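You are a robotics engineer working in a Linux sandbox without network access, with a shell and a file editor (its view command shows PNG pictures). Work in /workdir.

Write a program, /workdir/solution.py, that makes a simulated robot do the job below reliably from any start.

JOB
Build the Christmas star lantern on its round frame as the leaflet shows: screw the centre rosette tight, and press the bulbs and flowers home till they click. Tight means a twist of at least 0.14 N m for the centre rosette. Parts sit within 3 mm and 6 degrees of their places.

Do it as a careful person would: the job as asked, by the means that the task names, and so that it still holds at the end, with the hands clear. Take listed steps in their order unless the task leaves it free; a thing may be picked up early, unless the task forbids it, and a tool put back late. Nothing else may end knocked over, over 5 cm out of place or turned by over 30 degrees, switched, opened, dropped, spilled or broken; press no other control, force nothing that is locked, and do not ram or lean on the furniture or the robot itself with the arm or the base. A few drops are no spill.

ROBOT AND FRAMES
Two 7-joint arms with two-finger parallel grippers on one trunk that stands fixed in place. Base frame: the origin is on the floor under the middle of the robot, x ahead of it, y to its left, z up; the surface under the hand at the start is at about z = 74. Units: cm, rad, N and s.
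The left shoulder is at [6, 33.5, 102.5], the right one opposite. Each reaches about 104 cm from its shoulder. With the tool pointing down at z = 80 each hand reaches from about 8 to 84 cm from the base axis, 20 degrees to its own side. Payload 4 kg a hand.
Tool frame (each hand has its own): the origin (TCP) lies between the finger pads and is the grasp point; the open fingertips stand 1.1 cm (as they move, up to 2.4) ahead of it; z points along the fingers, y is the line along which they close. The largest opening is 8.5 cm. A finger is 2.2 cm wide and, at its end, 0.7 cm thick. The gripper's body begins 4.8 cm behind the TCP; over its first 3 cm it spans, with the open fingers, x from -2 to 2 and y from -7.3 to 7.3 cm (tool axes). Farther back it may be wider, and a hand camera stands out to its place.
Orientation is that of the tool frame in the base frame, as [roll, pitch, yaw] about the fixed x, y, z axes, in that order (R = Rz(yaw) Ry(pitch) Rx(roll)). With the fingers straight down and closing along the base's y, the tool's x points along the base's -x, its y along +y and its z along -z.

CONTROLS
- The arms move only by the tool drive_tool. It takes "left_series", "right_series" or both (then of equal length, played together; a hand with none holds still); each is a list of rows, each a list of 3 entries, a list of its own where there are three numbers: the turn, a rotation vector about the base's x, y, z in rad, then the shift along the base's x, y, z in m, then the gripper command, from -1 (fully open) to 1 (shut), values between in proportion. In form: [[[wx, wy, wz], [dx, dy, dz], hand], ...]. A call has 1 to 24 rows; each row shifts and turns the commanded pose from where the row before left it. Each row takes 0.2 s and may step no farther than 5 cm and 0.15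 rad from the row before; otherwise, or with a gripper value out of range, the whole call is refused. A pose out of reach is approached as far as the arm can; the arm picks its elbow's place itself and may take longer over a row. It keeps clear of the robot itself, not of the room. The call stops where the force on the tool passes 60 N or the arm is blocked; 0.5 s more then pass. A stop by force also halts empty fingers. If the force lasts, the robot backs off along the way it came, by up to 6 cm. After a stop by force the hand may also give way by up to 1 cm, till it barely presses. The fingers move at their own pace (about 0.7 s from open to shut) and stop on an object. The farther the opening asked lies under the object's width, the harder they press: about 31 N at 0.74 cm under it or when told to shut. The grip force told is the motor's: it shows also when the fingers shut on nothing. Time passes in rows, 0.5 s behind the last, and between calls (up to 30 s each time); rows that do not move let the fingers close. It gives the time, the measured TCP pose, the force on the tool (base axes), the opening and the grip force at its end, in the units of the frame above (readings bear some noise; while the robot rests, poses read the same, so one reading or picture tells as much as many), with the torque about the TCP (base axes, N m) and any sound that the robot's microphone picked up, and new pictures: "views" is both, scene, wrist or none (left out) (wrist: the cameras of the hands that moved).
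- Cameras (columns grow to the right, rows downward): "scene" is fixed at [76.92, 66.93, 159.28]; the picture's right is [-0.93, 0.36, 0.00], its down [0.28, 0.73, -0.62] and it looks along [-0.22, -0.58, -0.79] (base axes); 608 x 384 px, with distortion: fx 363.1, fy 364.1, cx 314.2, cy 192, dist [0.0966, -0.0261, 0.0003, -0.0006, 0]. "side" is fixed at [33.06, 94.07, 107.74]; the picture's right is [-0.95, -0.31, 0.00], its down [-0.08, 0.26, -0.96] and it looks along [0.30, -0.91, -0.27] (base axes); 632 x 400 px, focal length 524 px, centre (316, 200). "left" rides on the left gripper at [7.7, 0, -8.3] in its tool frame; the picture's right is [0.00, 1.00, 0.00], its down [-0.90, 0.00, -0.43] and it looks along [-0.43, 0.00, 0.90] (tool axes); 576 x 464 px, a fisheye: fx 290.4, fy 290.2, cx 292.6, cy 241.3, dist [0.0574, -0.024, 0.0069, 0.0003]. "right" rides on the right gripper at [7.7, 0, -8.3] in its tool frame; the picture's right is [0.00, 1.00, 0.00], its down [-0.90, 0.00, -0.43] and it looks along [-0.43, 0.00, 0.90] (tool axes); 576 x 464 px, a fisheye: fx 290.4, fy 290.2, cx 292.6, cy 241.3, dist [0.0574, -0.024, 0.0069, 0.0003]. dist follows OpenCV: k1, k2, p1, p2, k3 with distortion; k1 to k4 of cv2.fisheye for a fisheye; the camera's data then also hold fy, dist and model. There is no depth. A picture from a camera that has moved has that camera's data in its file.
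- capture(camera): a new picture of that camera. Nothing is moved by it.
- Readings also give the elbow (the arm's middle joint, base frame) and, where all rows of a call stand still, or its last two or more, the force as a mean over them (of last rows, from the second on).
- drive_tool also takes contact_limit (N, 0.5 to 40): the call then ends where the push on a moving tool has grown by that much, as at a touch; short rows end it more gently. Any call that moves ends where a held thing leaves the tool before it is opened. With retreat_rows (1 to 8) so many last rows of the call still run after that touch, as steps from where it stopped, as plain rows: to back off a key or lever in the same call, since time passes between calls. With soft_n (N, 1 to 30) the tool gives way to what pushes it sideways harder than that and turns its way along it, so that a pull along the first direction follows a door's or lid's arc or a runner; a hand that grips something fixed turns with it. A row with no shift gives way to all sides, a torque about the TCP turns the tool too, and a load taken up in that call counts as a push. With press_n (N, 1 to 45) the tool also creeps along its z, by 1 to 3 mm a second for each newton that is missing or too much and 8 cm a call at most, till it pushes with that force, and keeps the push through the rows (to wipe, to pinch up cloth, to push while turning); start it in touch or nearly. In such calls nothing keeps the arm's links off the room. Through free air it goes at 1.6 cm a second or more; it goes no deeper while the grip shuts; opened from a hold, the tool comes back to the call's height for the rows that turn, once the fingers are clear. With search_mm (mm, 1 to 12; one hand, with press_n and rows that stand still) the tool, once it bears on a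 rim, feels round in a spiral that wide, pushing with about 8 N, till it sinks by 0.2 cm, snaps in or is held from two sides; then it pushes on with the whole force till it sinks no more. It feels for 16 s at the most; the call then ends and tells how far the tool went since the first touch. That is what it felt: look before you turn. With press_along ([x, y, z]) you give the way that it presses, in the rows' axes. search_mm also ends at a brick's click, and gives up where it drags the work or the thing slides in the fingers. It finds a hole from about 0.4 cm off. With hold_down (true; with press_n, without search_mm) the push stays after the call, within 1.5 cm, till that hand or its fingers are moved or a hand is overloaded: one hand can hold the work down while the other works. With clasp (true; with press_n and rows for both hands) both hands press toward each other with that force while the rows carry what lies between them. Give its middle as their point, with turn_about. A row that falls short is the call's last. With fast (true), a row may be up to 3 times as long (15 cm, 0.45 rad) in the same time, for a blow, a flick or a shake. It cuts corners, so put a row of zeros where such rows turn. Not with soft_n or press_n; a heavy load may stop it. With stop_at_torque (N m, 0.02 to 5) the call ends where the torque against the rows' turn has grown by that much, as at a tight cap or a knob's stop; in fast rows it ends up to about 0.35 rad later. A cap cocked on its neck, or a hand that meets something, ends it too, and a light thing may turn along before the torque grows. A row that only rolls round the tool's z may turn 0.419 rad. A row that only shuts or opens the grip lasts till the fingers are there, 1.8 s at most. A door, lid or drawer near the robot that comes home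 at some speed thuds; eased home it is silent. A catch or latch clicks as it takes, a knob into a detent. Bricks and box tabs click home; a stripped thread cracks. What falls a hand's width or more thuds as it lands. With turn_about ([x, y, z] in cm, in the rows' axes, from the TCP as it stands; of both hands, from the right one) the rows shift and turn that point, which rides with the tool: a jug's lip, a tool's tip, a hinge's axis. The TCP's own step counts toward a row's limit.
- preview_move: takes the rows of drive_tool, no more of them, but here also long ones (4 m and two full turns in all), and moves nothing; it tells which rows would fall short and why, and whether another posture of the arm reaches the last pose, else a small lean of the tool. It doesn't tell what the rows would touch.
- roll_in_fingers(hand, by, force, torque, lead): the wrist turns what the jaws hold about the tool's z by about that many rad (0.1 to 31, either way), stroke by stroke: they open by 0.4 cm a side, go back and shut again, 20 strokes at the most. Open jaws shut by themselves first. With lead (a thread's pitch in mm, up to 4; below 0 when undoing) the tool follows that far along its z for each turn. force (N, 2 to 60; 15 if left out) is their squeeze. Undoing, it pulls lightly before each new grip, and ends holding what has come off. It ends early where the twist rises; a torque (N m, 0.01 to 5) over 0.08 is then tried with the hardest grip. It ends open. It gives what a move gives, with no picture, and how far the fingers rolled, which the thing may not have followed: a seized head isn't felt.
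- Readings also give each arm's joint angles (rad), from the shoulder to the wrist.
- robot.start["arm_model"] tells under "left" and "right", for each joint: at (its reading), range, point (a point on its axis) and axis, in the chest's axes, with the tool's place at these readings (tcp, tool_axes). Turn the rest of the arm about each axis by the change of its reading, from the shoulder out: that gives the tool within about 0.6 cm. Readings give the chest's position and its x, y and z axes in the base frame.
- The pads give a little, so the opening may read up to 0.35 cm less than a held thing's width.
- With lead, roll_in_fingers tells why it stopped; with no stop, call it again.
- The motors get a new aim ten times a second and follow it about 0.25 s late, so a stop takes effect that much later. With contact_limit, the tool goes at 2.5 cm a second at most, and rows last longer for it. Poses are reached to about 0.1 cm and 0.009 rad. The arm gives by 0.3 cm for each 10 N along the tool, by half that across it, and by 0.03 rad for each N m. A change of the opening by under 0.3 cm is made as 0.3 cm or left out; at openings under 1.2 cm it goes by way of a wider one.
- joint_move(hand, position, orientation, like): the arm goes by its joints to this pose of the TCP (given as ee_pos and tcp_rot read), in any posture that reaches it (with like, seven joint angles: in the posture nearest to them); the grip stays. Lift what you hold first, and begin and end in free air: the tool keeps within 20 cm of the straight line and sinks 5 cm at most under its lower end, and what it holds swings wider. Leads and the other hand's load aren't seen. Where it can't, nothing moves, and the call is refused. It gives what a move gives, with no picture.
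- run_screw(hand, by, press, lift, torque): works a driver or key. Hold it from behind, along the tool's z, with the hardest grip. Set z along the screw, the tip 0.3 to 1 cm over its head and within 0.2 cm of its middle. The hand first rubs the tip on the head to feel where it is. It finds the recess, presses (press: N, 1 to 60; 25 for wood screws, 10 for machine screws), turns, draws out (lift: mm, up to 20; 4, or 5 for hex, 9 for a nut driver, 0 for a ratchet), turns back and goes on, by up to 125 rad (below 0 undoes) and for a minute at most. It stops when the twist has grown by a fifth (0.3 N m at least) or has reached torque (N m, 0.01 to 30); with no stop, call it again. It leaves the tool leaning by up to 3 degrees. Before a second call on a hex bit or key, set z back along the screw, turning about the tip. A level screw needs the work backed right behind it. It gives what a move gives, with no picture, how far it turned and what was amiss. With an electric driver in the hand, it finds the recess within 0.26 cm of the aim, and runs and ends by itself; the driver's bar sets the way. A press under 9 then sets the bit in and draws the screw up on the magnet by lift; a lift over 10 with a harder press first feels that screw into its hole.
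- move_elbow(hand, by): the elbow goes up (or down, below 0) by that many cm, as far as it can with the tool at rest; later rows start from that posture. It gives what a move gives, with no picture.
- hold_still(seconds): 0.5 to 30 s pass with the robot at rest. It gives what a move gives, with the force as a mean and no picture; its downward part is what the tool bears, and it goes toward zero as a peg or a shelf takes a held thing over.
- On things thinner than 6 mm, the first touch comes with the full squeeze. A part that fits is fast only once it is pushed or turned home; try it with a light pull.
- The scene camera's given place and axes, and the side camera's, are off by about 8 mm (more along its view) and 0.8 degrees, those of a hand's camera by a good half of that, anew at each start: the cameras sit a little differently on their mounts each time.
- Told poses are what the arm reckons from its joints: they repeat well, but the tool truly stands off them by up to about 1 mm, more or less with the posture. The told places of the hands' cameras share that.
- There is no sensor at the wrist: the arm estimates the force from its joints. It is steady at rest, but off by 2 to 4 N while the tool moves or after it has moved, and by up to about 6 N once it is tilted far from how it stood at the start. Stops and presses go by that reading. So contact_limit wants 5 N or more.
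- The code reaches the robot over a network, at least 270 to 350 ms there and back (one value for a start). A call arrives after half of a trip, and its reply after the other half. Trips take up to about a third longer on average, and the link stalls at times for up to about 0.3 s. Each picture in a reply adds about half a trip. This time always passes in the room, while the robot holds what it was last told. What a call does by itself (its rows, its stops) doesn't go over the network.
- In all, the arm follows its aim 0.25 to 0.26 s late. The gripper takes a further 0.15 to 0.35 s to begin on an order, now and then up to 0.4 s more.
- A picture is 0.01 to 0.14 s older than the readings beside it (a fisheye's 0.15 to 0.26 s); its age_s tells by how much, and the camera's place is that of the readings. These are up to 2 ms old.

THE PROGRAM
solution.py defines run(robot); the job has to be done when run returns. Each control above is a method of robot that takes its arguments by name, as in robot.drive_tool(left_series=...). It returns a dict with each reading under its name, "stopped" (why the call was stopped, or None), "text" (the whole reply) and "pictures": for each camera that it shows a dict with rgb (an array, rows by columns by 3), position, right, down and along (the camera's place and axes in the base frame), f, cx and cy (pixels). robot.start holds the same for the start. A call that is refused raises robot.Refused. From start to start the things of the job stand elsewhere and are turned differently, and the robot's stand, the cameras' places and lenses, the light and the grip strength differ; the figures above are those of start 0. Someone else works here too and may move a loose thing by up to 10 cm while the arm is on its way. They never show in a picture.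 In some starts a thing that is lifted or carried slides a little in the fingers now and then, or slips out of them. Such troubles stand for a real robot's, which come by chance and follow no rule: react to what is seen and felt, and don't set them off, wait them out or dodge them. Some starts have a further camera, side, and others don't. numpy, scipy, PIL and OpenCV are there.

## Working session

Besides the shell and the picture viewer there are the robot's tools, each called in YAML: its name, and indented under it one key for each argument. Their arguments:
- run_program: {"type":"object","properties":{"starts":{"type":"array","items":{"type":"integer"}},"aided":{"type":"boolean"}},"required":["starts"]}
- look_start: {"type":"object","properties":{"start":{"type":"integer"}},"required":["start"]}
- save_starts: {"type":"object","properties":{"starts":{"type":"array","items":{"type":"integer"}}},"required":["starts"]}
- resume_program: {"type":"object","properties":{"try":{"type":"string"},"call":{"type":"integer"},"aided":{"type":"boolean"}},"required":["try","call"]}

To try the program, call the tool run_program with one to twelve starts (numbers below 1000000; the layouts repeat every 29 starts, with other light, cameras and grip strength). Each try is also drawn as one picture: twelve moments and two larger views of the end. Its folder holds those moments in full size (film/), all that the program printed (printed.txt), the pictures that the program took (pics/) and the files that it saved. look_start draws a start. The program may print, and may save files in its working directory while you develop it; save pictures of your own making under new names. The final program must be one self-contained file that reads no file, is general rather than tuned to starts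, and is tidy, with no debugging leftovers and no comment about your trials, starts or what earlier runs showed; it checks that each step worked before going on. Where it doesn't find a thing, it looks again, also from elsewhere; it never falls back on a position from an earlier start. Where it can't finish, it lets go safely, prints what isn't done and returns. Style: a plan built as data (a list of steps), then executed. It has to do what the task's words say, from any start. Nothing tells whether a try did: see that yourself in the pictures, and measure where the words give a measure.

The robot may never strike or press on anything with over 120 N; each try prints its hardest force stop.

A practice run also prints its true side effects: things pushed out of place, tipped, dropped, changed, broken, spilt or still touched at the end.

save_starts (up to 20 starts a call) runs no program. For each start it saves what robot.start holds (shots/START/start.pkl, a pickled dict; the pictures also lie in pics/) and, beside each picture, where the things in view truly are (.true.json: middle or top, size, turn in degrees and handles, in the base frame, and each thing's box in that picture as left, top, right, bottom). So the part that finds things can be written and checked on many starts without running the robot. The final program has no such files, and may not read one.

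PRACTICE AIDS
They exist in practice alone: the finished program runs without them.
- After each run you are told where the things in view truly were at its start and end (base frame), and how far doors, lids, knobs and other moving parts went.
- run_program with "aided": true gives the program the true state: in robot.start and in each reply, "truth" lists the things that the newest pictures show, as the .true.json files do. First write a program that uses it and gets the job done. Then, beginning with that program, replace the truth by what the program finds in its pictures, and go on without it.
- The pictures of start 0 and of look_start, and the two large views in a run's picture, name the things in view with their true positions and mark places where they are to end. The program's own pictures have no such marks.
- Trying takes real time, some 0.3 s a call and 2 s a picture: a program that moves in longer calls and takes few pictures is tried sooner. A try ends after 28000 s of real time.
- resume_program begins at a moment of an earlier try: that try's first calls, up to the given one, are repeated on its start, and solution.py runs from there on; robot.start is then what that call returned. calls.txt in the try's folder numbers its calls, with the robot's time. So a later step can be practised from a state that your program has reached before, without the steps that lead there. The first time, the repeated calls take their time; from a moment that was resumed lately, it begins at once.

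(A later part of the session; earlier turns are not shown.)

```bash
cd /workdir; cat dev/p1_vision.py dev/p2_things.py
```

```text
"""Builds the star lantern: five points, the centre rosette, five flowers and five bulbs.

Lengths are in cm and angles in degrees. A pose is a 4 x 4 matrix in the base frame. Every part
has its origin in the middle of its foot, on the axis of the hole or stem that it is fitted by.
"""
import re
from collections import Counter
from contextlib import suppress
from dataclasses import dataclass, replace
from functools import lru_cache

import cv2
import numpy as np
from scipy import ndimage
from scipy.optimize import least_squares
from scipy.spatial import ConvexHull
from scipy.spatial.transform import Rotation

# ---------------------------------------------------------------- geometry

UP = np.array([0.0, 0.0, 1.0])


def toward(angle):
    """Level unit vector(s) at an angle from the base's x."""
    a = np.radians(angle)
    return np.stack([np.cos(a), np.sin(a), np.zeros_like(a)], -1)


def bearing(v):
    return float(np.degrees(np.arctan2(v[1], v[0])))


def wrap(angle, period=360.0):
    return (angle + period / 2) % period - period / 2


def pose(place=(0, 0, 0), yaw=0.0, pitch=0.0):
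    T = np.eye(4)
    T[:3, :3] = Rotation.from_euler("yz", [pitch, yaw], degrees=True).as_matrix()
    T[:3, 3] = place
    return T


def nudged(T, change):
    """T, shifted by change[:3] and turned about its origin by the rotation vector change[3:]."""
    T = T.copy()
    T[:3, :3] = Rotation.from_rotvec(change[3:], degrees=True).as_matrix() @ T[:3, :3]
    T[:3, 3] += change[:3]
    return T


def shifted(T, shift):
    return nudged(T, np.r_[shift, 0, 0, 0])


def carry(T, points):
    return np.asarray(points, float) @ T[:3, :3].T + T[:3, 3]


def yaw_of(T):
    return bearing(T[:3, 0])


def lean_of(T):
    return float(np.degrees(np.arccos(np.clip(T[2, 2], -1, 1))))


def apart(A, B):
    """Level distance between two poses."""
    return float(np.linalg.norm(A[:2, 3] - B[:2, 3]))


def crossing(eyes, points):
    """The point nearest to the rays from some eyes through a point each."""
    across = [np.eye(3) - np.outer(ray, ray) / (ray @ ray) for ray in np.subtract(points, eyes)]
    return np.linalg.solve(sum(across), sum(A @ eye for A, eye in zip(across, eyes)))


def circle(radius, z, x=0.0, n=24):
    return radius * toward(np.arange(n) * 360 / n) + [x, 0, z]


def lathe(*profile):
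    """Points on a body of revolution, given as (radius, height) pairs."""
    return np.vstack([circle(radius, z) for radius, z in profile])


def mirrored(z, *half):
    """Polygon that is symmetric about x, from the corners of its left half."""
    corners = list(half) + [(x, -y) for x, y in half[::-1] if y]
    return np.array([(x, y, z) for x, y in corners], float)


def petals(count, outer, tip, z):
    """Scalloped outline with a round petal of radius tip on the x axis."""
    arc = tip * toward(np.linspace(-60, 60, 7)) + [outer - tip, 0, z]
    return np.vstack([carry(pose(yaw=360 * k / count), arc) for k in range(count)])


def spaced(corners, step):
    """Evenly spaced points along a closed line, and the line's direction at each."""
    loop = np.vstack([corners, corners[:1]])
    run = np.r_[0, np.cumsum(np.linalg.norm(np.diff(loop, axis=0), axis=1))]
    n = max(12, int(run[-1] / step))
    at = (np.arange(n) + 0.5) * run[-1] / n

    def point(s):
        return np.stack([np.interp(s % run[-1], run, loop[:, k]) for k in range(3)], -1)

    along = point(at + 0.05) - point(at - 0.05)
    return point(at), along / np.linalg.norm(along, axis=1, keepdims=True)


# ---------------------------------------------------------------- pictures

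# Weights on red, green, blue and amber that are high inside a patch and fall off across its edge.
YELLOW = (1.0, 0.0, -1.0, 0.0)
RED = (1.0, -1.0, 0.0, 0.0)
GREEN = (-1.0, 1.0, 0.0, 0.0)
PALE = (0.0, 0.5, 0.5, 0.0)
DARK = (-0.33, -0.34, -0.33, 0.0)
AMBER = (0.5, 0.0, -0.5, 1.0)


def tone(rgb, light, weights):
    """The weighted colour as a share of the light there; amber stays the same even in deep shade."""
    amber = 0.5 * (rgb[..., 1] - rgb[..., 2]) / (rgb[..., 1] + rgb[..., 2] + 12)
    weights = np.asarray(weights)
    return np.sum(rgb * weights[..., :3], -1) / (light + 20) + amber * weights[..., 3]


@dataclass
class Patch:
    """A coloured patch of a thing: a flat outline, or the silhouette of a convex solid."""
    points: np.ndarray
    colour: tuple
    solid: bool = False
    step: float = 0.2

    def moved(self, T):
        return replace(self, points=carry(T, self.points))


class View:
    """A hand camera's picture, with the camera's place corrected for how it sits on its mount."""

    def __init__(self, picture, mount):
        self.picture = picture
        self.rgb = cv2.GaussianBlur(np.asarray(picture["rgb"], np.float32), (0, 0), 0.7)
        self.focal = np.array([picture["f"], picture["fy"]])
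        self.centre = np.array([picture["cx"], picture["cy"]])
        self.clear = np.ones(self.rgb.shape[:2], np.uint8)
        self.set_mount(mount)

    def set_mount(self, mount):
        told = np.array([self.picture[k] for k in ("right", "down", "along")], float).T
        self.eye = self.picture["position"] + told @ mount[:3]
        self.axes = told @ Rotation.from_rotvec(mount[3:], degrees=True).as_matrix()

    def project(self, points):
        d = (points - self.eye) @ self.axes
        radius = np.hypot(d[..., 0], d[..., 1]) + 1e-9
        angle = np.minimum(np.arctan2(radius, d[..., 2]), 1.6)
        bent = angle * np.polyval([*self.picture["dist"][::-1], 1.0], angle ** 2)
        return d[..., :2] * (bent / radius)[..., None] * self.focal + self.centre

    def hide(self, solid):
        """Marks what a convex solid covers as not to be used."""
        hull = cv2.convexHull(self.project(solid).astype(np.int32))
        cv2.fillConvexPoly(self.clear, hull, 0)

    def sample(self, pixels):
        """Colours at a grid of pixels, and whether each shows the scene."""
        u, v = pixels.astype(np.float32).transpose(2, 0, 1)
        seen = cv2.remap(self.clear, u, v, cv2.INTER_NEAREST) > 0
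        seen &= np.linalg.norm((pixels - self.centre) / self.focal, axis=-1) < 1.08
        return cv2.remap(self.rgb, u, v, cv2.INTER_LINEAR), seen

    def from_above(self, centre, half, cell):
        """The level plane through centre as a map: its points, their colours, which are seen."""
        steps = np.arange(-half, half + cell / 2, cell)
        points = np.stack(np.broadcast_arrays(steps[:, None], steps[None, :], 0.0), -1) + centre
        return (points, *self.sample(self.project(points)))

    def outline(self, patch):
        """Points along a patch's edge as seen from here, and the outward normals in the picture."""
        corners = patch.points
        if patch.solid:
            rays = corners - self.eye
            ahead = rays.mean(0) / np.linalg.norm(rays.mean(0))
            across = np.linalg.svd(ahead[None])[2][1:]
            flat = rays @ across.T / (rays @ ahead)[:, None]
            corners = corners[cv2.convexHull(flat.astype(np.float32), returnPoints=False)[:, 0]]
        points, along = spaced(corners, patch.step)
        pixels = self.project(points)
        normals = (self.project(points + 0.02 * along) - pixels)[:, ::-1] * [1, -1]
        normals /= np.linalg.norm(normals, axis=1, keepdims=True) + 1e-9
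        return points, normals * np.sign(np.sum((pixels - pixels.mean(0)) * normals))


class Edges:
    """How strongly a view shows the expected edge at and beside each point of some patches."""

    def __init__(self, view, patches, reach):
        outlines = [view.outline(patch) for patch in patches]
        self.view = view
        self.points = np.vstack([points for points, _ in outlines])
        self.normals = np.vstack([normals for _, normals in outlines])
        self.owner = np.repeat(np.arange(len(patches)), [len(points) for points, _ in outlines])
        self.pixels = view.project(self.points)
        self.offsets = np.arange(-reach, reach + 0.25, 0.5)
        wider = np.arange(-reach - 1, reach + 1.25, 0.5)
        rgb, seen = view.sample(self.pixels[:, None] + wider[:, None] * self.normals[:, None])
        colours = np.array([patch.colour for patch in patches])[self.owner, None]
        light = ndimage.uniform_filter1d(rgb.max(2), 17, axis=1, mode="nearest")[:, 2:-2]
        fall = tone(rgb[:, :-4], light, colours) - tone(rgb[:, 4:], light, colours)
        self.strength = fall * (seen[:, :-4] & seen[:, 4:])
        self.seen = seen[:, len(wider) // 2]

    def nearest(self, spread):
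        """Offset of the best edge near each point, in pixels, and its weight from 0 to 1."""
        s = self.strength
        peak = np.zeros(s.shape, bool)
        peak[:, 1:-1] = (s[:, 1:-1] >= s[:, :-2]) & (s[:, 1:-1] > s[:, 2:])
        best = np.argmax(peak * s * np.exp(-0.5 * (self.offsets / spread) ** 2), axis=1)
        rows, k = np.arange(len(s)), np.clip(best, 1, s.shape[1] - 2)
        left, top, right = s[rows, k - 1], s[rows, k], s[rows, k + 1]
        fine = np.clip(0.25 * (right - left) / np.maximum(2 * top - left - right, 1e-6), -0.25, 0.25)
        return self.offsets[k] + fine, np.clip((top - 0.03) / 0.08, 0, 1) * peak[rows, best]

    def slopes(self, origin):
        """How far each point moves along its normal for each of the six changes of a pose."""
        arms = self.points - origin
        moves = [np.broadcast_to(axis, arms.shape) for axis in np.eye(3)]
        moves += [np.radians(np.cross(axis, arms)) for axis in np.eye(3)]
        return np.stack([np.sum((self.view.project(self.points + 0.01 * move) - self.pixels)
                                * self.normals, 1) / 0.01 for move in moves], 1)

    def votes(self, shifts):
        """Mean edge strength for each row of shifts along the normals."""
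        k = np.clip(np.rint((shifts - self.offsets[0]) * 2).astype(int), 0, len(self.offsets) - 1)
        return np.clip(self.strength, -0.05, 0.2)[np.arange(len(self.points)), k].mean(1)


@dataclass
class Match:
    """A pose fitted to pictures, and how well the last of them bears it out."""
    pose: np.ndarray
    support: float  # share of the outline in view that lies on an edge
    seen: float  # share of the outline that is in view
    shares: np.ndarray  # for each patch, the share of its outline that lies on an edge
    marks: tuple  # the points that lie on an edge (thing's axes), the edge's pixels and normals


def glance(view, patches, T):
    """A quick, rough score for a thing lying near the pose T."""
    edges = Edges(view, [patch.moved(T) for patch in patches], 3)
    return np.clip(edges.strength.max(1), 0, 0.25).mean()


def fit(views, patches, guess, slack, search=0.0, twist=0.0):
    """Fits a thing's patches to one or more views.

    slack says how far each of the six pose values may be expected to stray from the guess;
    search (cm) and twist (degrees) span a level search in the last view that is made first.
    """
    T = guess
    if search:
        scale = views[-1].focal[0] / np.linalg.norm(T[:3, 3] - views[-1].eye)
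        edges = Edges(views[-1], [p.moved(T) for p in patches], np.ceil(1.5 * search * scale) + 6)
        steps = np.linspace(-search, search, 2 * int(np.clip(search * scale / 1.5, 2, 10)) + 1)
        turns = np.linspace(-twist, twist, 2 * int(np.ceil(twist / 2)) + 1)
        changes = np.stack(np.meshgrid(steps, steps, 0, 0, 0, turns), -1).reshape(-1, 6)
        T = nudged(T, changes[np.argmax(edges.votes(changes @ edges.slopes(T[:3, 3]).T))])
    prior = np.diag(np.r_[1 / np.maximum(slack, 1e-4), 2.0] ** 2)
    for spread in (5.0, 3.5, 2.5, 2.0, 2.0):
        placed = [patch.moved(T) for patch in patches]
        edges = [Edges(view, placed, np.ceil(2 * spread)) for view in views]
        offset, weight = np.hstack([e.nearest(spread) for e in edges])
        # A seventh value lets all edges swell or shrink together, as blur and glare make them.
        slopes = np.c_[np.vstack([e.slopes(T[:3, 3]) for e in edges]), np.ones(len(offset))]
        turned = Rotation.from_matrix(T[:3, :3] @ guess[:3, :3].T).as_rotvec(degrees=True)
        strayed = np.r_[T[:3, 3] - guess[:3, 3], turned, 0]
        change = np.zeros(7)
        for _ in range(4):
            w = 0.25 * weight / (1 + ((offset - slopes @ change) / (0.4 * spread)) ** 2)
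            change = np.linalg.solve(slopes.T @ (slopes * w[:, None]) + prior,
                                     slopes.T @ (w * offset) - prior @ strayed)
        before, T = T, nudged(T, change[:6])
    last, n = edges[-1], len(edges[-1].points)
    on = ((weight > 0.3) & (np.abs(offset - slopes @ change) < 1.3))[-n:]
    marks = (carry(np.linalg.inv(before), last.points[on]),
             (last.pixels + offset[-n:, None] * last.normals)[on], last.normals[on])
    return Match(T, on.sum() / max(last.seen.sum(), 1), last.seen.mean(),
                 np.bincount(last.owner, on) / np.bincount(last.owner), marks)


def ring_mean(values, seen, inner, outer, cell):
    """For each cell of a map, the mean over a ring around it and the share of the ring in view."""
    n = int(np.ceil(outer / cell))
    radius = cell * np.hypot(*np.mgrid[-n:n + 1, -n:n + 1])
    ring = ((radius >= inner) & (radius <= outer)).astype(np.float32)
    total, share = (cv2.filter2D(np.float32(v), -1, ring / ring.sum(), borderType=cv2.BORDER_CONSTANT)
                    for v in (values * seen, seen))
    return total / np.maximum(share, 1e-3), share


def peaks(score, least, gap, most):
    """The cells of a map at its highest peaks; gap is in cells."""
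    cells = zip(*np.nonzero((score == ndimage.maximum_filter(score, 2 * gap + 1)) & (score > least)))
    return sorted(cells, key=lambda at: -score[at])[:most]


# ---------------------------------------------------------------- the lantern kit

FRAME_HEIGHT = 1.4  # the frame's face above the table
FRAME_RADIUS = 14.8
TRAY_HEIGHT = 0.6
SOCKET_RING, PIN_RING, PEG_RING = 6.6, 10.2, 10.8
THICKNESS = 1.6  # of a star point


@dataclass(eq=False)
class Kind:
    """What one kind of part looks like, how it is held and where it goes on the frame."""
    name: str
    hand: str
    patches: list  # the first is the round heart by which the part is spotted
    heart: tuple  # its radius and height
    vivid: float  # the least tone of its colour
    body: np.ndarray  # convex hull
    period: float  # the turn after which it looks the same; 0 if it is round
    waists: tuple  # where along its x the pads may lie and how wide it is there, the best first
    middle: float  # the height at which the fingers' middle line crosses the waist
    low: float  # the fingers' lowest corner above its foot
    turns: np.ndarray  # headings of the tool, from its x, with which the pads lie well
    tilts: tuple  # leans of the tool with which it may be held, the best first
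    ring: float  # its seats: distance from the frame's middle, first bearing, height of the foot
    first: float
    seat: float
    post: float  # its foot above the seat when it just meets the post or socket
    travel: float  # what is left of that once it has slid on freely
    count: int = 5
    clicks: bool = False
    stands: float = TRAY_HEIGHT  # its foot above the table, where it is laid out
    carried: float = 6.0  # its foot above the table, to pass over all that is there by then

    def place(self, slot):
        """Its pose on the frame, in the frame's axes."""
        angle = self.first + 72.0 * slot
        return pose(self.ring * toward(angle) + self.seat * UP, angle)


def point_face(z):
    return spaced(mirrored(z, (7.3, 0.27), (-2.2, 2.92), (-4.92, 0.97)), 0.5)[0]


POINT = Kind(
    "star point", "left",
    [Patch(circle(0.78, THICKNESS), DARK, step=0.15),
     Patch(circle(0.32, THICKNESS, PIN_RING - SOCKET_RING), DARK, step=0.15),
     Patch(mirrored(THICKNESS, (3.11, 0), (-1.77, 1.73), (-3.93, 0)), PALE, step=0.25),
     Patch(mirrored(THICKNESS, (7.21, 0.18), (-2.18, 2.78), (-4.83, 0.88)), RED, step=0.4)],
    heart=(0.8, THICKNESS), vivid=-0.6, body=np.vstack([point_face(0), point_face(THICKNESS)]), period=360,
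    waists=((1.1, 4.7), (0.2, 5.2), (2.4, 3.95), (-0.5, 5.55), (3.7, 3.25), (-2.2, 5.85)),
    middle=1.0, low=0.35, turns=np.array([0, 180]), tilts=(15, 22, 30, 5),
    ring=SOCKET_RING, first=0, seat=0.0, post=THICKNESS, travel=0.0)
ROSETTE = Kind(
    "centre rosette", "right",
    [Patch(circle(1.13, 2.02), RED, step=0.12), Patch(petals(10, 2.65, 0.7, 2.0), YELLOW)],
    heart=(1.13, 2.0), vivid=0.2, body=lathe((2.7, 0), (2.7, 2.1)), period=36,
    waists=((0, 5.3),), middle=1.3, low=0.4, turns=np.arange(0, 360, 18), tilts=(20, 27, 34, 10),
    ring=0.0, first=0, seat=THICKNESS, post=1.2, travel=0.4, count=1)
FLOWER = Kind(
    "flower", "right",
    [Patch(circle(0.94, 1.56), YELLOW, step=0.12), Patch(petals(8, 2.07, 0.64, 1.55), GREEN)],
    heart=(0.95, 1.55), vivid=0.2, body=lathe((2.2, 0), (2.2, 1.8)), period=45,
    waists=((0, 4.3),), middle=1.0, low=0.35, turns=np.arange(0, 360, 22.5), tilts=(22, 28, 34, 12),
    ring=PEG_RING, first=36, seat=0.0, post=0.75, travel=0.15, clicks=True)
BULB = Kind(
    "bulb", "right",
    [Patch(lathe((0.75, 2.1), (1.0, 3.15), (0.78, 3.8), (0.4, 4.25), (0.25, 4.5)), AMBER, True, 0.12)],
    heart=(1.0, 3.1), vivid=0.4, body=lathe((0.3, 0), (0.9, 1.0), (1.05, 3.1), (0.4, 4.5)), period=0,
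    waists=((0, 2.0),), middle=2.7, low=1.5, turns=np.arange(0, 360, 15), tilts=(20, 27, 34, 10),
    ring=SOCKET_RING, first=0, seat=0.6, post=1.0, travel=0.15, clicks=True,
    stands=TRAY_HEIGHT + 0.2, carried=7.3)
KINDS = (POINT, ROSETTE, FLOWER, BULB)

RACK = lathe((2.4, 0), (2.4, 1.0))  # the stretch of the rack around one bulb
BOSS = Patch(lathe((1.17, 0), (1.17, 1.4)), YELLOW, True)
PIN = Patch(lathe((0.25, 0), (0.25, 0.72), (0.1, 0.92)) + [PIN_RING - SOCKET_RING, 0, 0], YELLOW, True, 0.15)
PEG = Patch(lathe((0.35, 0), (0.35, 0.55), (0.3, 0.6)), YELLOW, True, 0.15)
SOCKET = Patch(circle(0.43, 1.5), DARK, step=0.12)


def frame_patches(fitted):
    """What there is to see of the frame, given the (kind, slot) pairs that are on it."""
    patches = [replace(ROSETTE.patches[0].moved(ROSETTE.place(0)), step=0.4)
               if (ROSETTE, 0) in fitted else BOSS]
    for slot in range(5):
        arm = replace(POINT.patches[2], step=0.7) if (POINT, slot) in fitted else PIN
        gap = replace(FLOWER.patches[0], step=0.3) if (FLOWER, slot) in fitted else PEG
        patches += [arm.moved(POINT.place(slot)), gap.moved(FLOWER.place(slot))]
        if (BULB, slot) not in fitted:
            patches.append(SOCKET.moved(POINT.place(slot)))
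    return patches


def frame_solids(fitted):
    """Convex pieces of all that stands on the frame, in its axes."""
    solids = [BOSS.points, lathe((0.3, 0), (0.3, 2.8))]
    for slot in range(5):
        solids += [carry(POINT.place(slot), PIN.points), carry(FLOWER.place(slot), PEG.points),
                   carry(POINT.place(slot), lathe((0.75, 0), (0.75, THICKNESS)))]
    return solids + [carry(kind.place(slot), kind.body) for kind, slot in fitted]


def spot_frame(view, table, fitted, about=0.0):
    """Looks for the frame anywhere in a view: first its pale disc, then what stands on it."""
    cell = 0.4
    below = np.r_[view.eye[:2] + 25 * view.axes[:2, 2], table + FRAME_HEIGHT]
    points, rgb, seen = view.from_above(below, 48, cell)
    pale = np.minimum(rgb[..., 2] / (rgb[..., 0] + 10), 1.0)
    inside, share = ring_mean(pale, seen, FRAME_RADIUS - 2.5, FRAME_RADIUS - 0.5, cell)
    outside, _ = ring_mean(pale, seen, FRAME_RADIUS + 0.3, FRAME_RADIUS + 2.3, cell)
    patches = frame_patches(fitted)
    for centre in (points[at] for at in peaks((inside - outside) * share, 0.04, 10, 3)):
        yaws = sorted(about + np.arange(-36, 36, 3.0), key=lambda a: -glance(view, patches, pose(centre, a)))
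        fits = [fit([view], patches, pose(centre, yaw), [2, 2, 1.5, 0, 0, 5], 1.5, 3) for yaw in yaws[:4]]
        match = max(fits, key=lambda m: m.support)
        if match.support > 0.6 and match.seen > 0.4:
            return match
    return None


def convincing(kind, match):
    """Whether a match is surely a part of this kind."""
    return match.seen > 0.6 and (match.support > (0.66 if kind is BULB else 0.58) or match.shares[0] > 0.85)


def turned_to_suit(view, kind, T):
    """The pose T, turned about the part's axis to where the view bears it out best."""
    turns = np.arange(0, kind.period or 1, min(9, kind.period / 6) or 1)
    return max((T @ pose(yaw=turn) for turn in turns), key=lambda A: glance(view, kind.patches, A))


def fit_part(views, kind, guess, level, search=0.0):
    """Fits a part in any pose near a guess. One that comes out about upright, or with its foot
    near the given level, is taken to be exactly so."""
    turn = 8 if kind.period else 0
    rise = 0.6 if kind.period or len(views) > 1 else 0  # one view of a bulb does not tell its height
    match = fit(views, kind.patches, guess, [1, 1, rise, turn, turn, turn], search, turn / 2)
    if match.support < 0.3:
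        return match
    T, lean = fit(views, kind.patches, match.pose, [1, 1, rise, turn, turn, turn]).pose, turn
    if lean_of(T) < 6.5:
        heart = kind.heart[1] * UP
        T, lean = pose(carry(T, heart) - heart, yaw_of(T)), 0
        if abs(T[2, 3] - level) < 0.3:
            T[2, 3], rise = level, 0
    return fit(views, kind.patches, T, [1, 1, rise, lean, lean, turn])


def spot_parts(view, kind, level):
    """The poses of all parts of a kind that a view shows right side up, with their foot near a level."""
    cell, (radius, height) = 0.15, kind.heart
    points, rgb, seen = view.from_above(np.r_[view.eye[:2] + 20 * view.axes[:2, 2], level + height], 26, cell)
    colour = tone(rgb, ring_mean(rgb.max(2), seen, 0, radius + 0.6, cell)[0], kind.patches[0].colour)
    inside, share = ring_mean(colour, seen, 0, radius - 0.15, cell)
    outside, _ = ring_mean(colour, seen, radius + 0.15, radius + 0.6, cell)
    glare = ring_mean(rgb.min(2), seen, radius + 0.15, radius + 0.6, cell)[0] > 175
    found = []
    for at in peaks((inside - outside) * (share > 0.9) * (inside > kind.vivid), 0.15, 8, 12):
        guess = turned_to_suit(view, kind, pose(points[at] - height * UP))
        match = fit_part([view], kind, guess, level, 0.3)
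        whole = match.shares[-1] > 0.5 or kind is FLOWER and glare[at]
        if whole and convincing(kind, match) and all(apart(match.pose, T) > 1.5 for T in found):
            found.append(match.pose)
    return found
```

```bash
cd /workdir; cat dev/p3_arms.py dev/p9_debug.py
```

```text
# ---------------------------------------------------------------- the arms

SHOULDER = np.array([6.0, 33.5, 0.0])  # the left one, from the chest
UPPER_ARM, FOREARM, WRIST = 42.0, 31.5, 31.0  # the last is from the wrist to the TCP
REACH = 70.5  # how far the wrist goes from the shoulder with some room to spare
CAMERA = np.array([7.7, 0.0, -8.3])
GAZE = np.array([-0.27, 0.0, 0.963])  # the middle of what the fingers leave free of the picture
WIDEST = 8.5
SAG = 5.0  # how far the tool may sink in a move by the joints
FLIP = np.diag([1.0, -1.0, -1.0])


class Setback(Exception):
    """Something did not work out; the step may be tried again."""


class Slip(Setback):
    """The held part has left the fingers."""


def tool_pose(place, heading, tilt, roll=0.0):
    """The camera is on the side of the heading, and the fingers lean that way by the tilt."""
    T = pose(place)
    T[:3, :3] = Rotation.from_euler("xyz", [roll, -tilt, heading], degrees=True).as_matrix() @ FLIP
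    return T


def tool_angles(T):
    return Rotation.from_matrix(T[:3, :3] @ FLIP).as_euler("xyz", degrees=True)[::-1] * [1, -1, 1]


def change_from(A, B):
    """The change by which A is nudged to B."""
    return np.r_[B[:3, 3] - A[:3, 3], Rotation.from_matrix(B[:3, :3] @ A[:3, :3].T).as_rotvec(degrees=True)]


def close(A, B, distance, angle):
    change = change_from(A, B)
    return np.linalg.norm(change[:3]) < distance and np.linalg.norm(change[3:]) < angle


def box(xs, ys, zs):
    return np.stack(np.meshgrid(xs, ys, zs), -1).reshape(-1, 3)


def fingertips(opening):
    """How far the fingertips stand ahead of the TCP; they swing on links as they close."""
    return 5.715 * np.sqrt(1 - ((opening - 1) / 11.43) ** 2) - 3.213


def finger_solids(opening):
    """Convex pieces of the fingers and their links, in the tool's axes."""
    half, tip = opening / 2, fingertips(opening)
    pad = np.vstack([box([-1.15, 1.15], [half, half + 0.8], tip),
                     box([-1.2, 1.2], [half, half + 1.5], tip - 4.0)])
    link = np.vstack([box([-1.4, 1.4], [half, half + 2.7], tip - 4.0), box([-1.9, 1.9], [0.8, 7.3], -7.5)])
    palm = box([-2, 2], [0, 3], [-5.6, -7.5])
    return [solid * [1, side, 1] for solid in (pad, link, palm) for side in (1, -1)]


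def finger_points(opening):
    """Points all over the lower parts of the fingers, in the tool's axes."""
    half, tip = opening / 2, fingertips(opening)
    layers = ((0, 0.85), (1.3, 1.05), (2.7, 1.3), (4.0, 2.7))
    return np.vstack([box([-1.1, -0.4, 0.4, 1.1], [-half - thick, -half, half, half + thick], tip - back)
                      for back, thick in layers])


@dataclass
class Load:
    """A part in a hand."""
    kind: Kind
    pose: np.ndarray  # in the tool's axes
    width: float
    opening: float  # to which the fingers go to let it free


class Hand:
    """One arm with its gripper and camera."""

    def __init__(self, robot, side):
        self.robot, self.side = robot, side
        self.outward = 1 if side == "left" else -1
        self.shoulder = robot.start["chest position"] + SHOULDER * [1, self.outward, 1]
        self.mount = np.zeros(6)
        self.load = None
        self.clicked = False
        self.parked = False
        self.read(robot.start)
        self.aim = self.tool
        self.asked = self.opening

    def read(self, reply):
        self.reply = reply
        self.tool = pose(reply[f"{self.side}_ee_pos"])
        self.tool[:3, :3] = Rotation.from_euler("xyz", reply[f"{self.side}_tcp_rot"]).as_matrix()
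        self.opening = reply[f"{self.side}_gripper_width"]
        for sound in re.findall(r"snap|click|pop", "".join(re.findall(r"heard:.*", reply.get("text", "")))):
            self.clicked = sound != "pop"

    @property
    def part(self):
        """Where the held part is."""
        return self.tool @ self.load.pose

    def facing(self, place):
        """The heading from the shoulder to a place."""
        return bearing(place - self.shoulder)

    def angles(self, T, wound=0.0):
        """Heading, tilt and roll, with the heading counted within the wrist's one turn of travel."""
        near = self.facing(T[:3, 3]) + wound
        heading, tilt, roll = tool_angles(T)
        return np.array([near + wrap(heading - near), tilt, roll])

    def posture(self, T):
        """Rough joint angles for a pose with the elbow up, and how far the wrist is from the shoulder."""
        wrist = T[:3, 3] - WRIST * T[:3, 2] - self.shoulder
        stretch = np.linalg.norm(wrist)
        rise, at_shoulder, at_wrist = np.degrees([np.arcsin(wrist[2] / stretch), *(
            np.arccos(np.clip((stretch ** 2 + a ** 2 - b ** 2) / (2 * stretch * a), -1, 1))
            for a, b in ((UPPER_ARM, FOREARM), (FOREARM, UPPER_ARM)))])
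        lean = np.degrees(np.arcsin(T[:3, 2] @ toward(bearing(wrist))))
        turn = wrap(tool_angles(T)[0] - bearing(wrist))
        return np.array([-self.outward * bearing(wrist), 90 - rise - at_shoulder, 0, at_shoulder + at_wrist,
                         0, 90 + rise - at_wrist - lean, -self.outward * turn]), stretch

    def effort(self, T):
        """How awkward a pose is: far off, much turned, or with the wrist straight; infinite out of reach."""
        joints, stretch = self.posture(T)
        _, tilt, roll = tool_angles(T)
        if stretch > REACH or abs(joints[6]) > 155 or joints[5] > 105 or tilt < -15:
            return np.inf
        return np.sum(np.square([max(stretch - 66, 0) / 4, joints[6] / 80, max(15 - joints[5], 0) / 25, roll / 15]))

    def bringing(self, kind, held, place):
        """The easiest pose of the tool that brings a held part to a place, spun to any like position."""
        spins = np.arange(0, 360, kind.period or 15)
        return min((place @ pose(yaw=spin) @ np.linalg.inv(held) for spin in spins), key=self.effort)

    def lookout(self, spot, distance, turn=0.0, roll=0.0):
        """A pose from which the camera looks about straight down on a spot; None if out of reach."""
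        poses = [tool_pose(spot, self.facing(spot) + turn, tilt, roll) for tilt in (20, 25, 15, 30, 10, 35, 40, 50)]
        poses = [shifted(T, -T[:3, :3] @ (CAMERA + distance * GAZE)) for T in poses]
        efforts = [self.effort(T) + 0.05 * rank for rank, T in enumerate(poses)]
        return poses[np.argmin(efforts)] if np.isfinite(min(efforts)) else None

    def look(self):
        view = View(self.robot.capture(camera=self.side)["pictures"][self.side], self.mount)
        for solid in finger_solids(self.opening):
            view.hide(carry(self.tool, solid))
        return view

    def rows(self, moves):
        command = float(np.clip(1 - 2 * self.asked / WIDEST, -1, 1))
        return [[turn.tolist(), shift.tolist(), command] for turn, shift in moves]

    def take_in(self, reply):
        """Reads the reply to a move, and checks that a held part is still there."""
        self.read(reply)
        self.parked = False
        if reply["stopped"]:
            self.aim = self.tool
        if self.load and ("left the tool" in (reply["stopped"] or "") or self.opening < 0.4 * self.load.width):
            raise Slip(f"the {self.load.kind.name} slipped from the fingers")

    def drive(self, moves, **options):
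        """Plays (turn, shift) rows; tells whether they all ran."""
        rows = self.rows(moves)
        for first in range(0, len(rows), 24):
            self.take_in(self.robot.drive_tool(**{f"{self.side}_series": rows[first:first + 24]}, **options))
            if self.reply["stopped"]:
                return False
        return True

    def rest(self, rows, **options):
        return self.drive([(np.zeros(3), np.zeros(3))] * rows, **options)

    def path(self, goals, step):
        """Rows that lead through some poses and then stand still."""
        joints = np.degrees(self.reply[f"{self.side}_joint angles"])
        here, angles, moves = self.aim, self.angles(self.aim, -self.outward * (joints[4] + joints[6])), []
        for goal in goals:
            start, shift, turn = here[:3, 3], goal[:3, 3] - here[:3, 3], self.angles(goal) - angles
            n = int(np.ceil(max(np.linalg.norm(shift) / step, np.abs(turn).sum() / 8) - 1e-6))
            for share in np.linspace(0, 1, n + 1)[1:]:
                there = tool_pose(start + share * shift, *(angles + share * turn))
                change = change_from(here, there)
                moves.append((np.radians(change[3:]), change[:3] / 100))
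                here = there
            angles = angles + turn
        return moves + [(np.zeros(3), np.zeros(3))]

    def arrive(self, goal):
        """Checks that a move got there. The arm lags its aim a little, so the aim is only drawn toward it."""
        if self.reply["stopped"] or not close(self.tool, goal, 0.6, 3):
            self.aim = self.tool
            raise Setback(f"the {self.side} arm fell short ({self.reply['stopped'] or 'out of reach'})")
        self.aim = nudged(goal, 0.5 * change_from(goal, self.tool))

    def go(self, *goals):
        """Moves through free air, in straight lines."""
        self.drive(self.path(goals, 4.0))
        self.arrive(goals[-1])

    def swing(self, goal, height):
        """Goes to a pose by the joints, at least so high; this also puts the arm into a fresh posture."""
        start, end = (shifted(T, max(height - T[2, 3], 0) * UP) for T in (self.aim, goal))
        if start[2, 3] > self.aim[2, 3] + 0.5:
            self.go(start)
        try:
            self.take_in(self.robot.joint_move(
                hand=self.side, position=end[:3, 3].tolist(), like=np.radians(self.posture(end)[0]).tolist(),
                orientation=Rotation.from_matrix(end[:3, :3]).as_euler("xyz").tolist()))
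        except self.robot.Refused:
            self.go(end)
        self.arrive(end)
        if end[2, 3] > goal[2, 3]:
            self.go(goal)

    def travel(self, goal, height):
        """Goes across to a pose at least so high: in straight lines, unless the posture is in the way."""
        way = [shifted(T, max(height - T[2, 3], 0) * UP) for T in (self.aim, goal)] + [goal]
        rows = self.rows(self.path(way, 4.0))
        if len(rows) > 24 or "fall short" in self.robot.preview_move(**{f"{self.side}_series": rows})["text"]:
            self.swing(goal, height + SAG)
        else:
            self.go(*way)

    def rise(self, by):
        """Goes straight up. After a press the arm's aim lies deeper than the tool, so it is taken anew."""
        self.drive(self.path([shifted(self.aim, by * UP)], 3.0))
        self.aim = self.tool

    def feel(self, goal, step=0.4):
        """Moves slowly to a pose or till it touches something; tells whether it got there."""
        if self.drive(self.path([goal], step), contact_limit=8):
            self.aim = goal
        return not self.reply["stopped"]

    def press(self, force, **options):
        """Pushes straight down."""
        self.rest(8, press_n=force, press_along=[0, 0, -1], **options)
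        self.aim = self.tool

    def roll(self, torque, pitch):
        """Screws by up to a turn, stroke by stroke; tells whether the twist rose to the torque."""
        self.take_in(self.robot.roll_in_fingers(hand=self.side, by=2 * np.pi, force=15, torque=torque, lead=pitch))
        self.aim, self.asked = self.tool, self.opening
        return "twist" in (self.reply["stopped"] or "")

    def twist(self, torque, force):
        """Turns slowly clockwise while it pushes down; tells whether that met the torque."""
        self.drive([(np.radians(-1.5) * UP, np.zeros(3))] * 24, press_n=force, stop_at_torque=torque)
        self.aim = self.tool
        return "torque" in (self.reply["stopped"] or "")

    def open(self, opening):
        self.load = None
        self.asked = min(opening, WIDEST)
        self.rest(3)

    def shut(self):
        self.asked = 0.0
        self.rest(3)



_log = open("log.txt", "w")
_state = {"n": 0, "t": 0.0}
def _fmt(v):
    if isinstance(v, Hand):
        r = v.reply
        extra = [x for x in r.get('text', '').split('\n') if x and not x.startswith(('left_', 'right_', 'chest', 'time_s', 'left joints', 'right joints', 'truth'))]
        return f"F{r.get(v.side + '_mean force', r[v.side + '_ft_force'])} w{v.opening} {np.round(tool_angles(v.tool), 1)} {' | '.join(extra)[:330]}"
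    if isinstance(v, str): return v
    return np.array2string(np.round(np.asarray(v, float), 2), separator=' ', max_line_width=300, suppress_small=True)
def note(tag, T=None, **k):
    s = f"  [{_state['n']}] {tag} " + ("" if T is None else f"{_fmt(T[:3, 3])} y{yaw_of(T):.1f} l{lean_of(T):.1f} ") + " ".join(f"{a}={_fmt(b)}" for a, b in k.items())
    _log.write(s + "\n"); _log.flush()
import builtins, time as _time
def print(*a):
    s = " ".join(str(x) for x in a)
    _log.write(f"[{_state['n']} t{_state['t']:.0f} cpu{_time.process_time():.0f}] " + s + "\n"); _log.flush()
    if not s.startswith("done:") or "hands away" in s: builtins.print(s)
class _Spy:
    def __init__(s, r): s._r = r; s.start = r.start; s.Refused = r.Refused
    def __getattr__(s, name):
        f = getattr(s._r, name)
        def g(**k):
            try: out = f(**k)
            except s.Refused as e:
                note(f'refused {name} {e}'); raise
            if name == 'preview_move':
                if 'fall short' in out['text']: note('preview ' + out['text'][:200])
                _state['n'] += 1
                return out
            _state['n'] += 1
            _state['t'] = out.get('time_s', _state['t'])
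            for side in ('left', 'right'):
                if side + '_series' in k or k.get('hand') == side:
                    if side + '_ee_pos' in out:
                        T = pose(out[side + '_ee_pos']); T[:3, :3] = Rotation.from_euler('xyz', out[side + '_tcp_rot']).as_matrix()
                        _joints.write(f"{_state['n']} {name[:5]} {side[0]} {_fmt(T[:3, 3])} {np.round(tool_angles(T)).astype(int)} q{np.round(np.degrees(out[side + '_joint angles'])).astype(int)} e{np.round(out[side + '_elbow']).astype(int)}\n"); _joints.flush()
            if 'out of reach' in out.get('text', ''): note([x for x in out['text'].split('\n') if 'out of reach' in x][0])
            if 'heard' in out.get('text', ''): note('heard ' + [x for x in out['text'].split('\n') if 'heard' in x][0])
            if out.get('stopped'): note('stopped ' + out['stopped'])
            if 'truth' in out and out['truth']:
                _state['truth'] = out['truth']
            return out
        return g
_joints = open("joints.txt", "w")
_run = run
def run(robot):
    _run(_Spy(robot))
import pickle as _pickle
_meta = []
_look, _init = Hand.look, Builder.__init__
def _init2(self, robot):
    _state['b'] = self
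    _init(self, robot)
def _look2(self):
    v = _look(self); b = _state['b']
    _meta.append(dict(n=_state['n'], side=self.side, mount=self.mount.copy(), tool=self.tool, opening=self.opening, kind=self.load and self.load.kind.name, held=self.load and self.load.pose,
                      frame=b.frame, table=b.table, fitted=[(k.name, s) for k, s in b.fitted], truth=_state.get('truth')))
    _pickle.dump(_meta, open('meta.pkl', 'wb'))
    return v
Hand.look, Builder.__init__ = _look2, _init2
```

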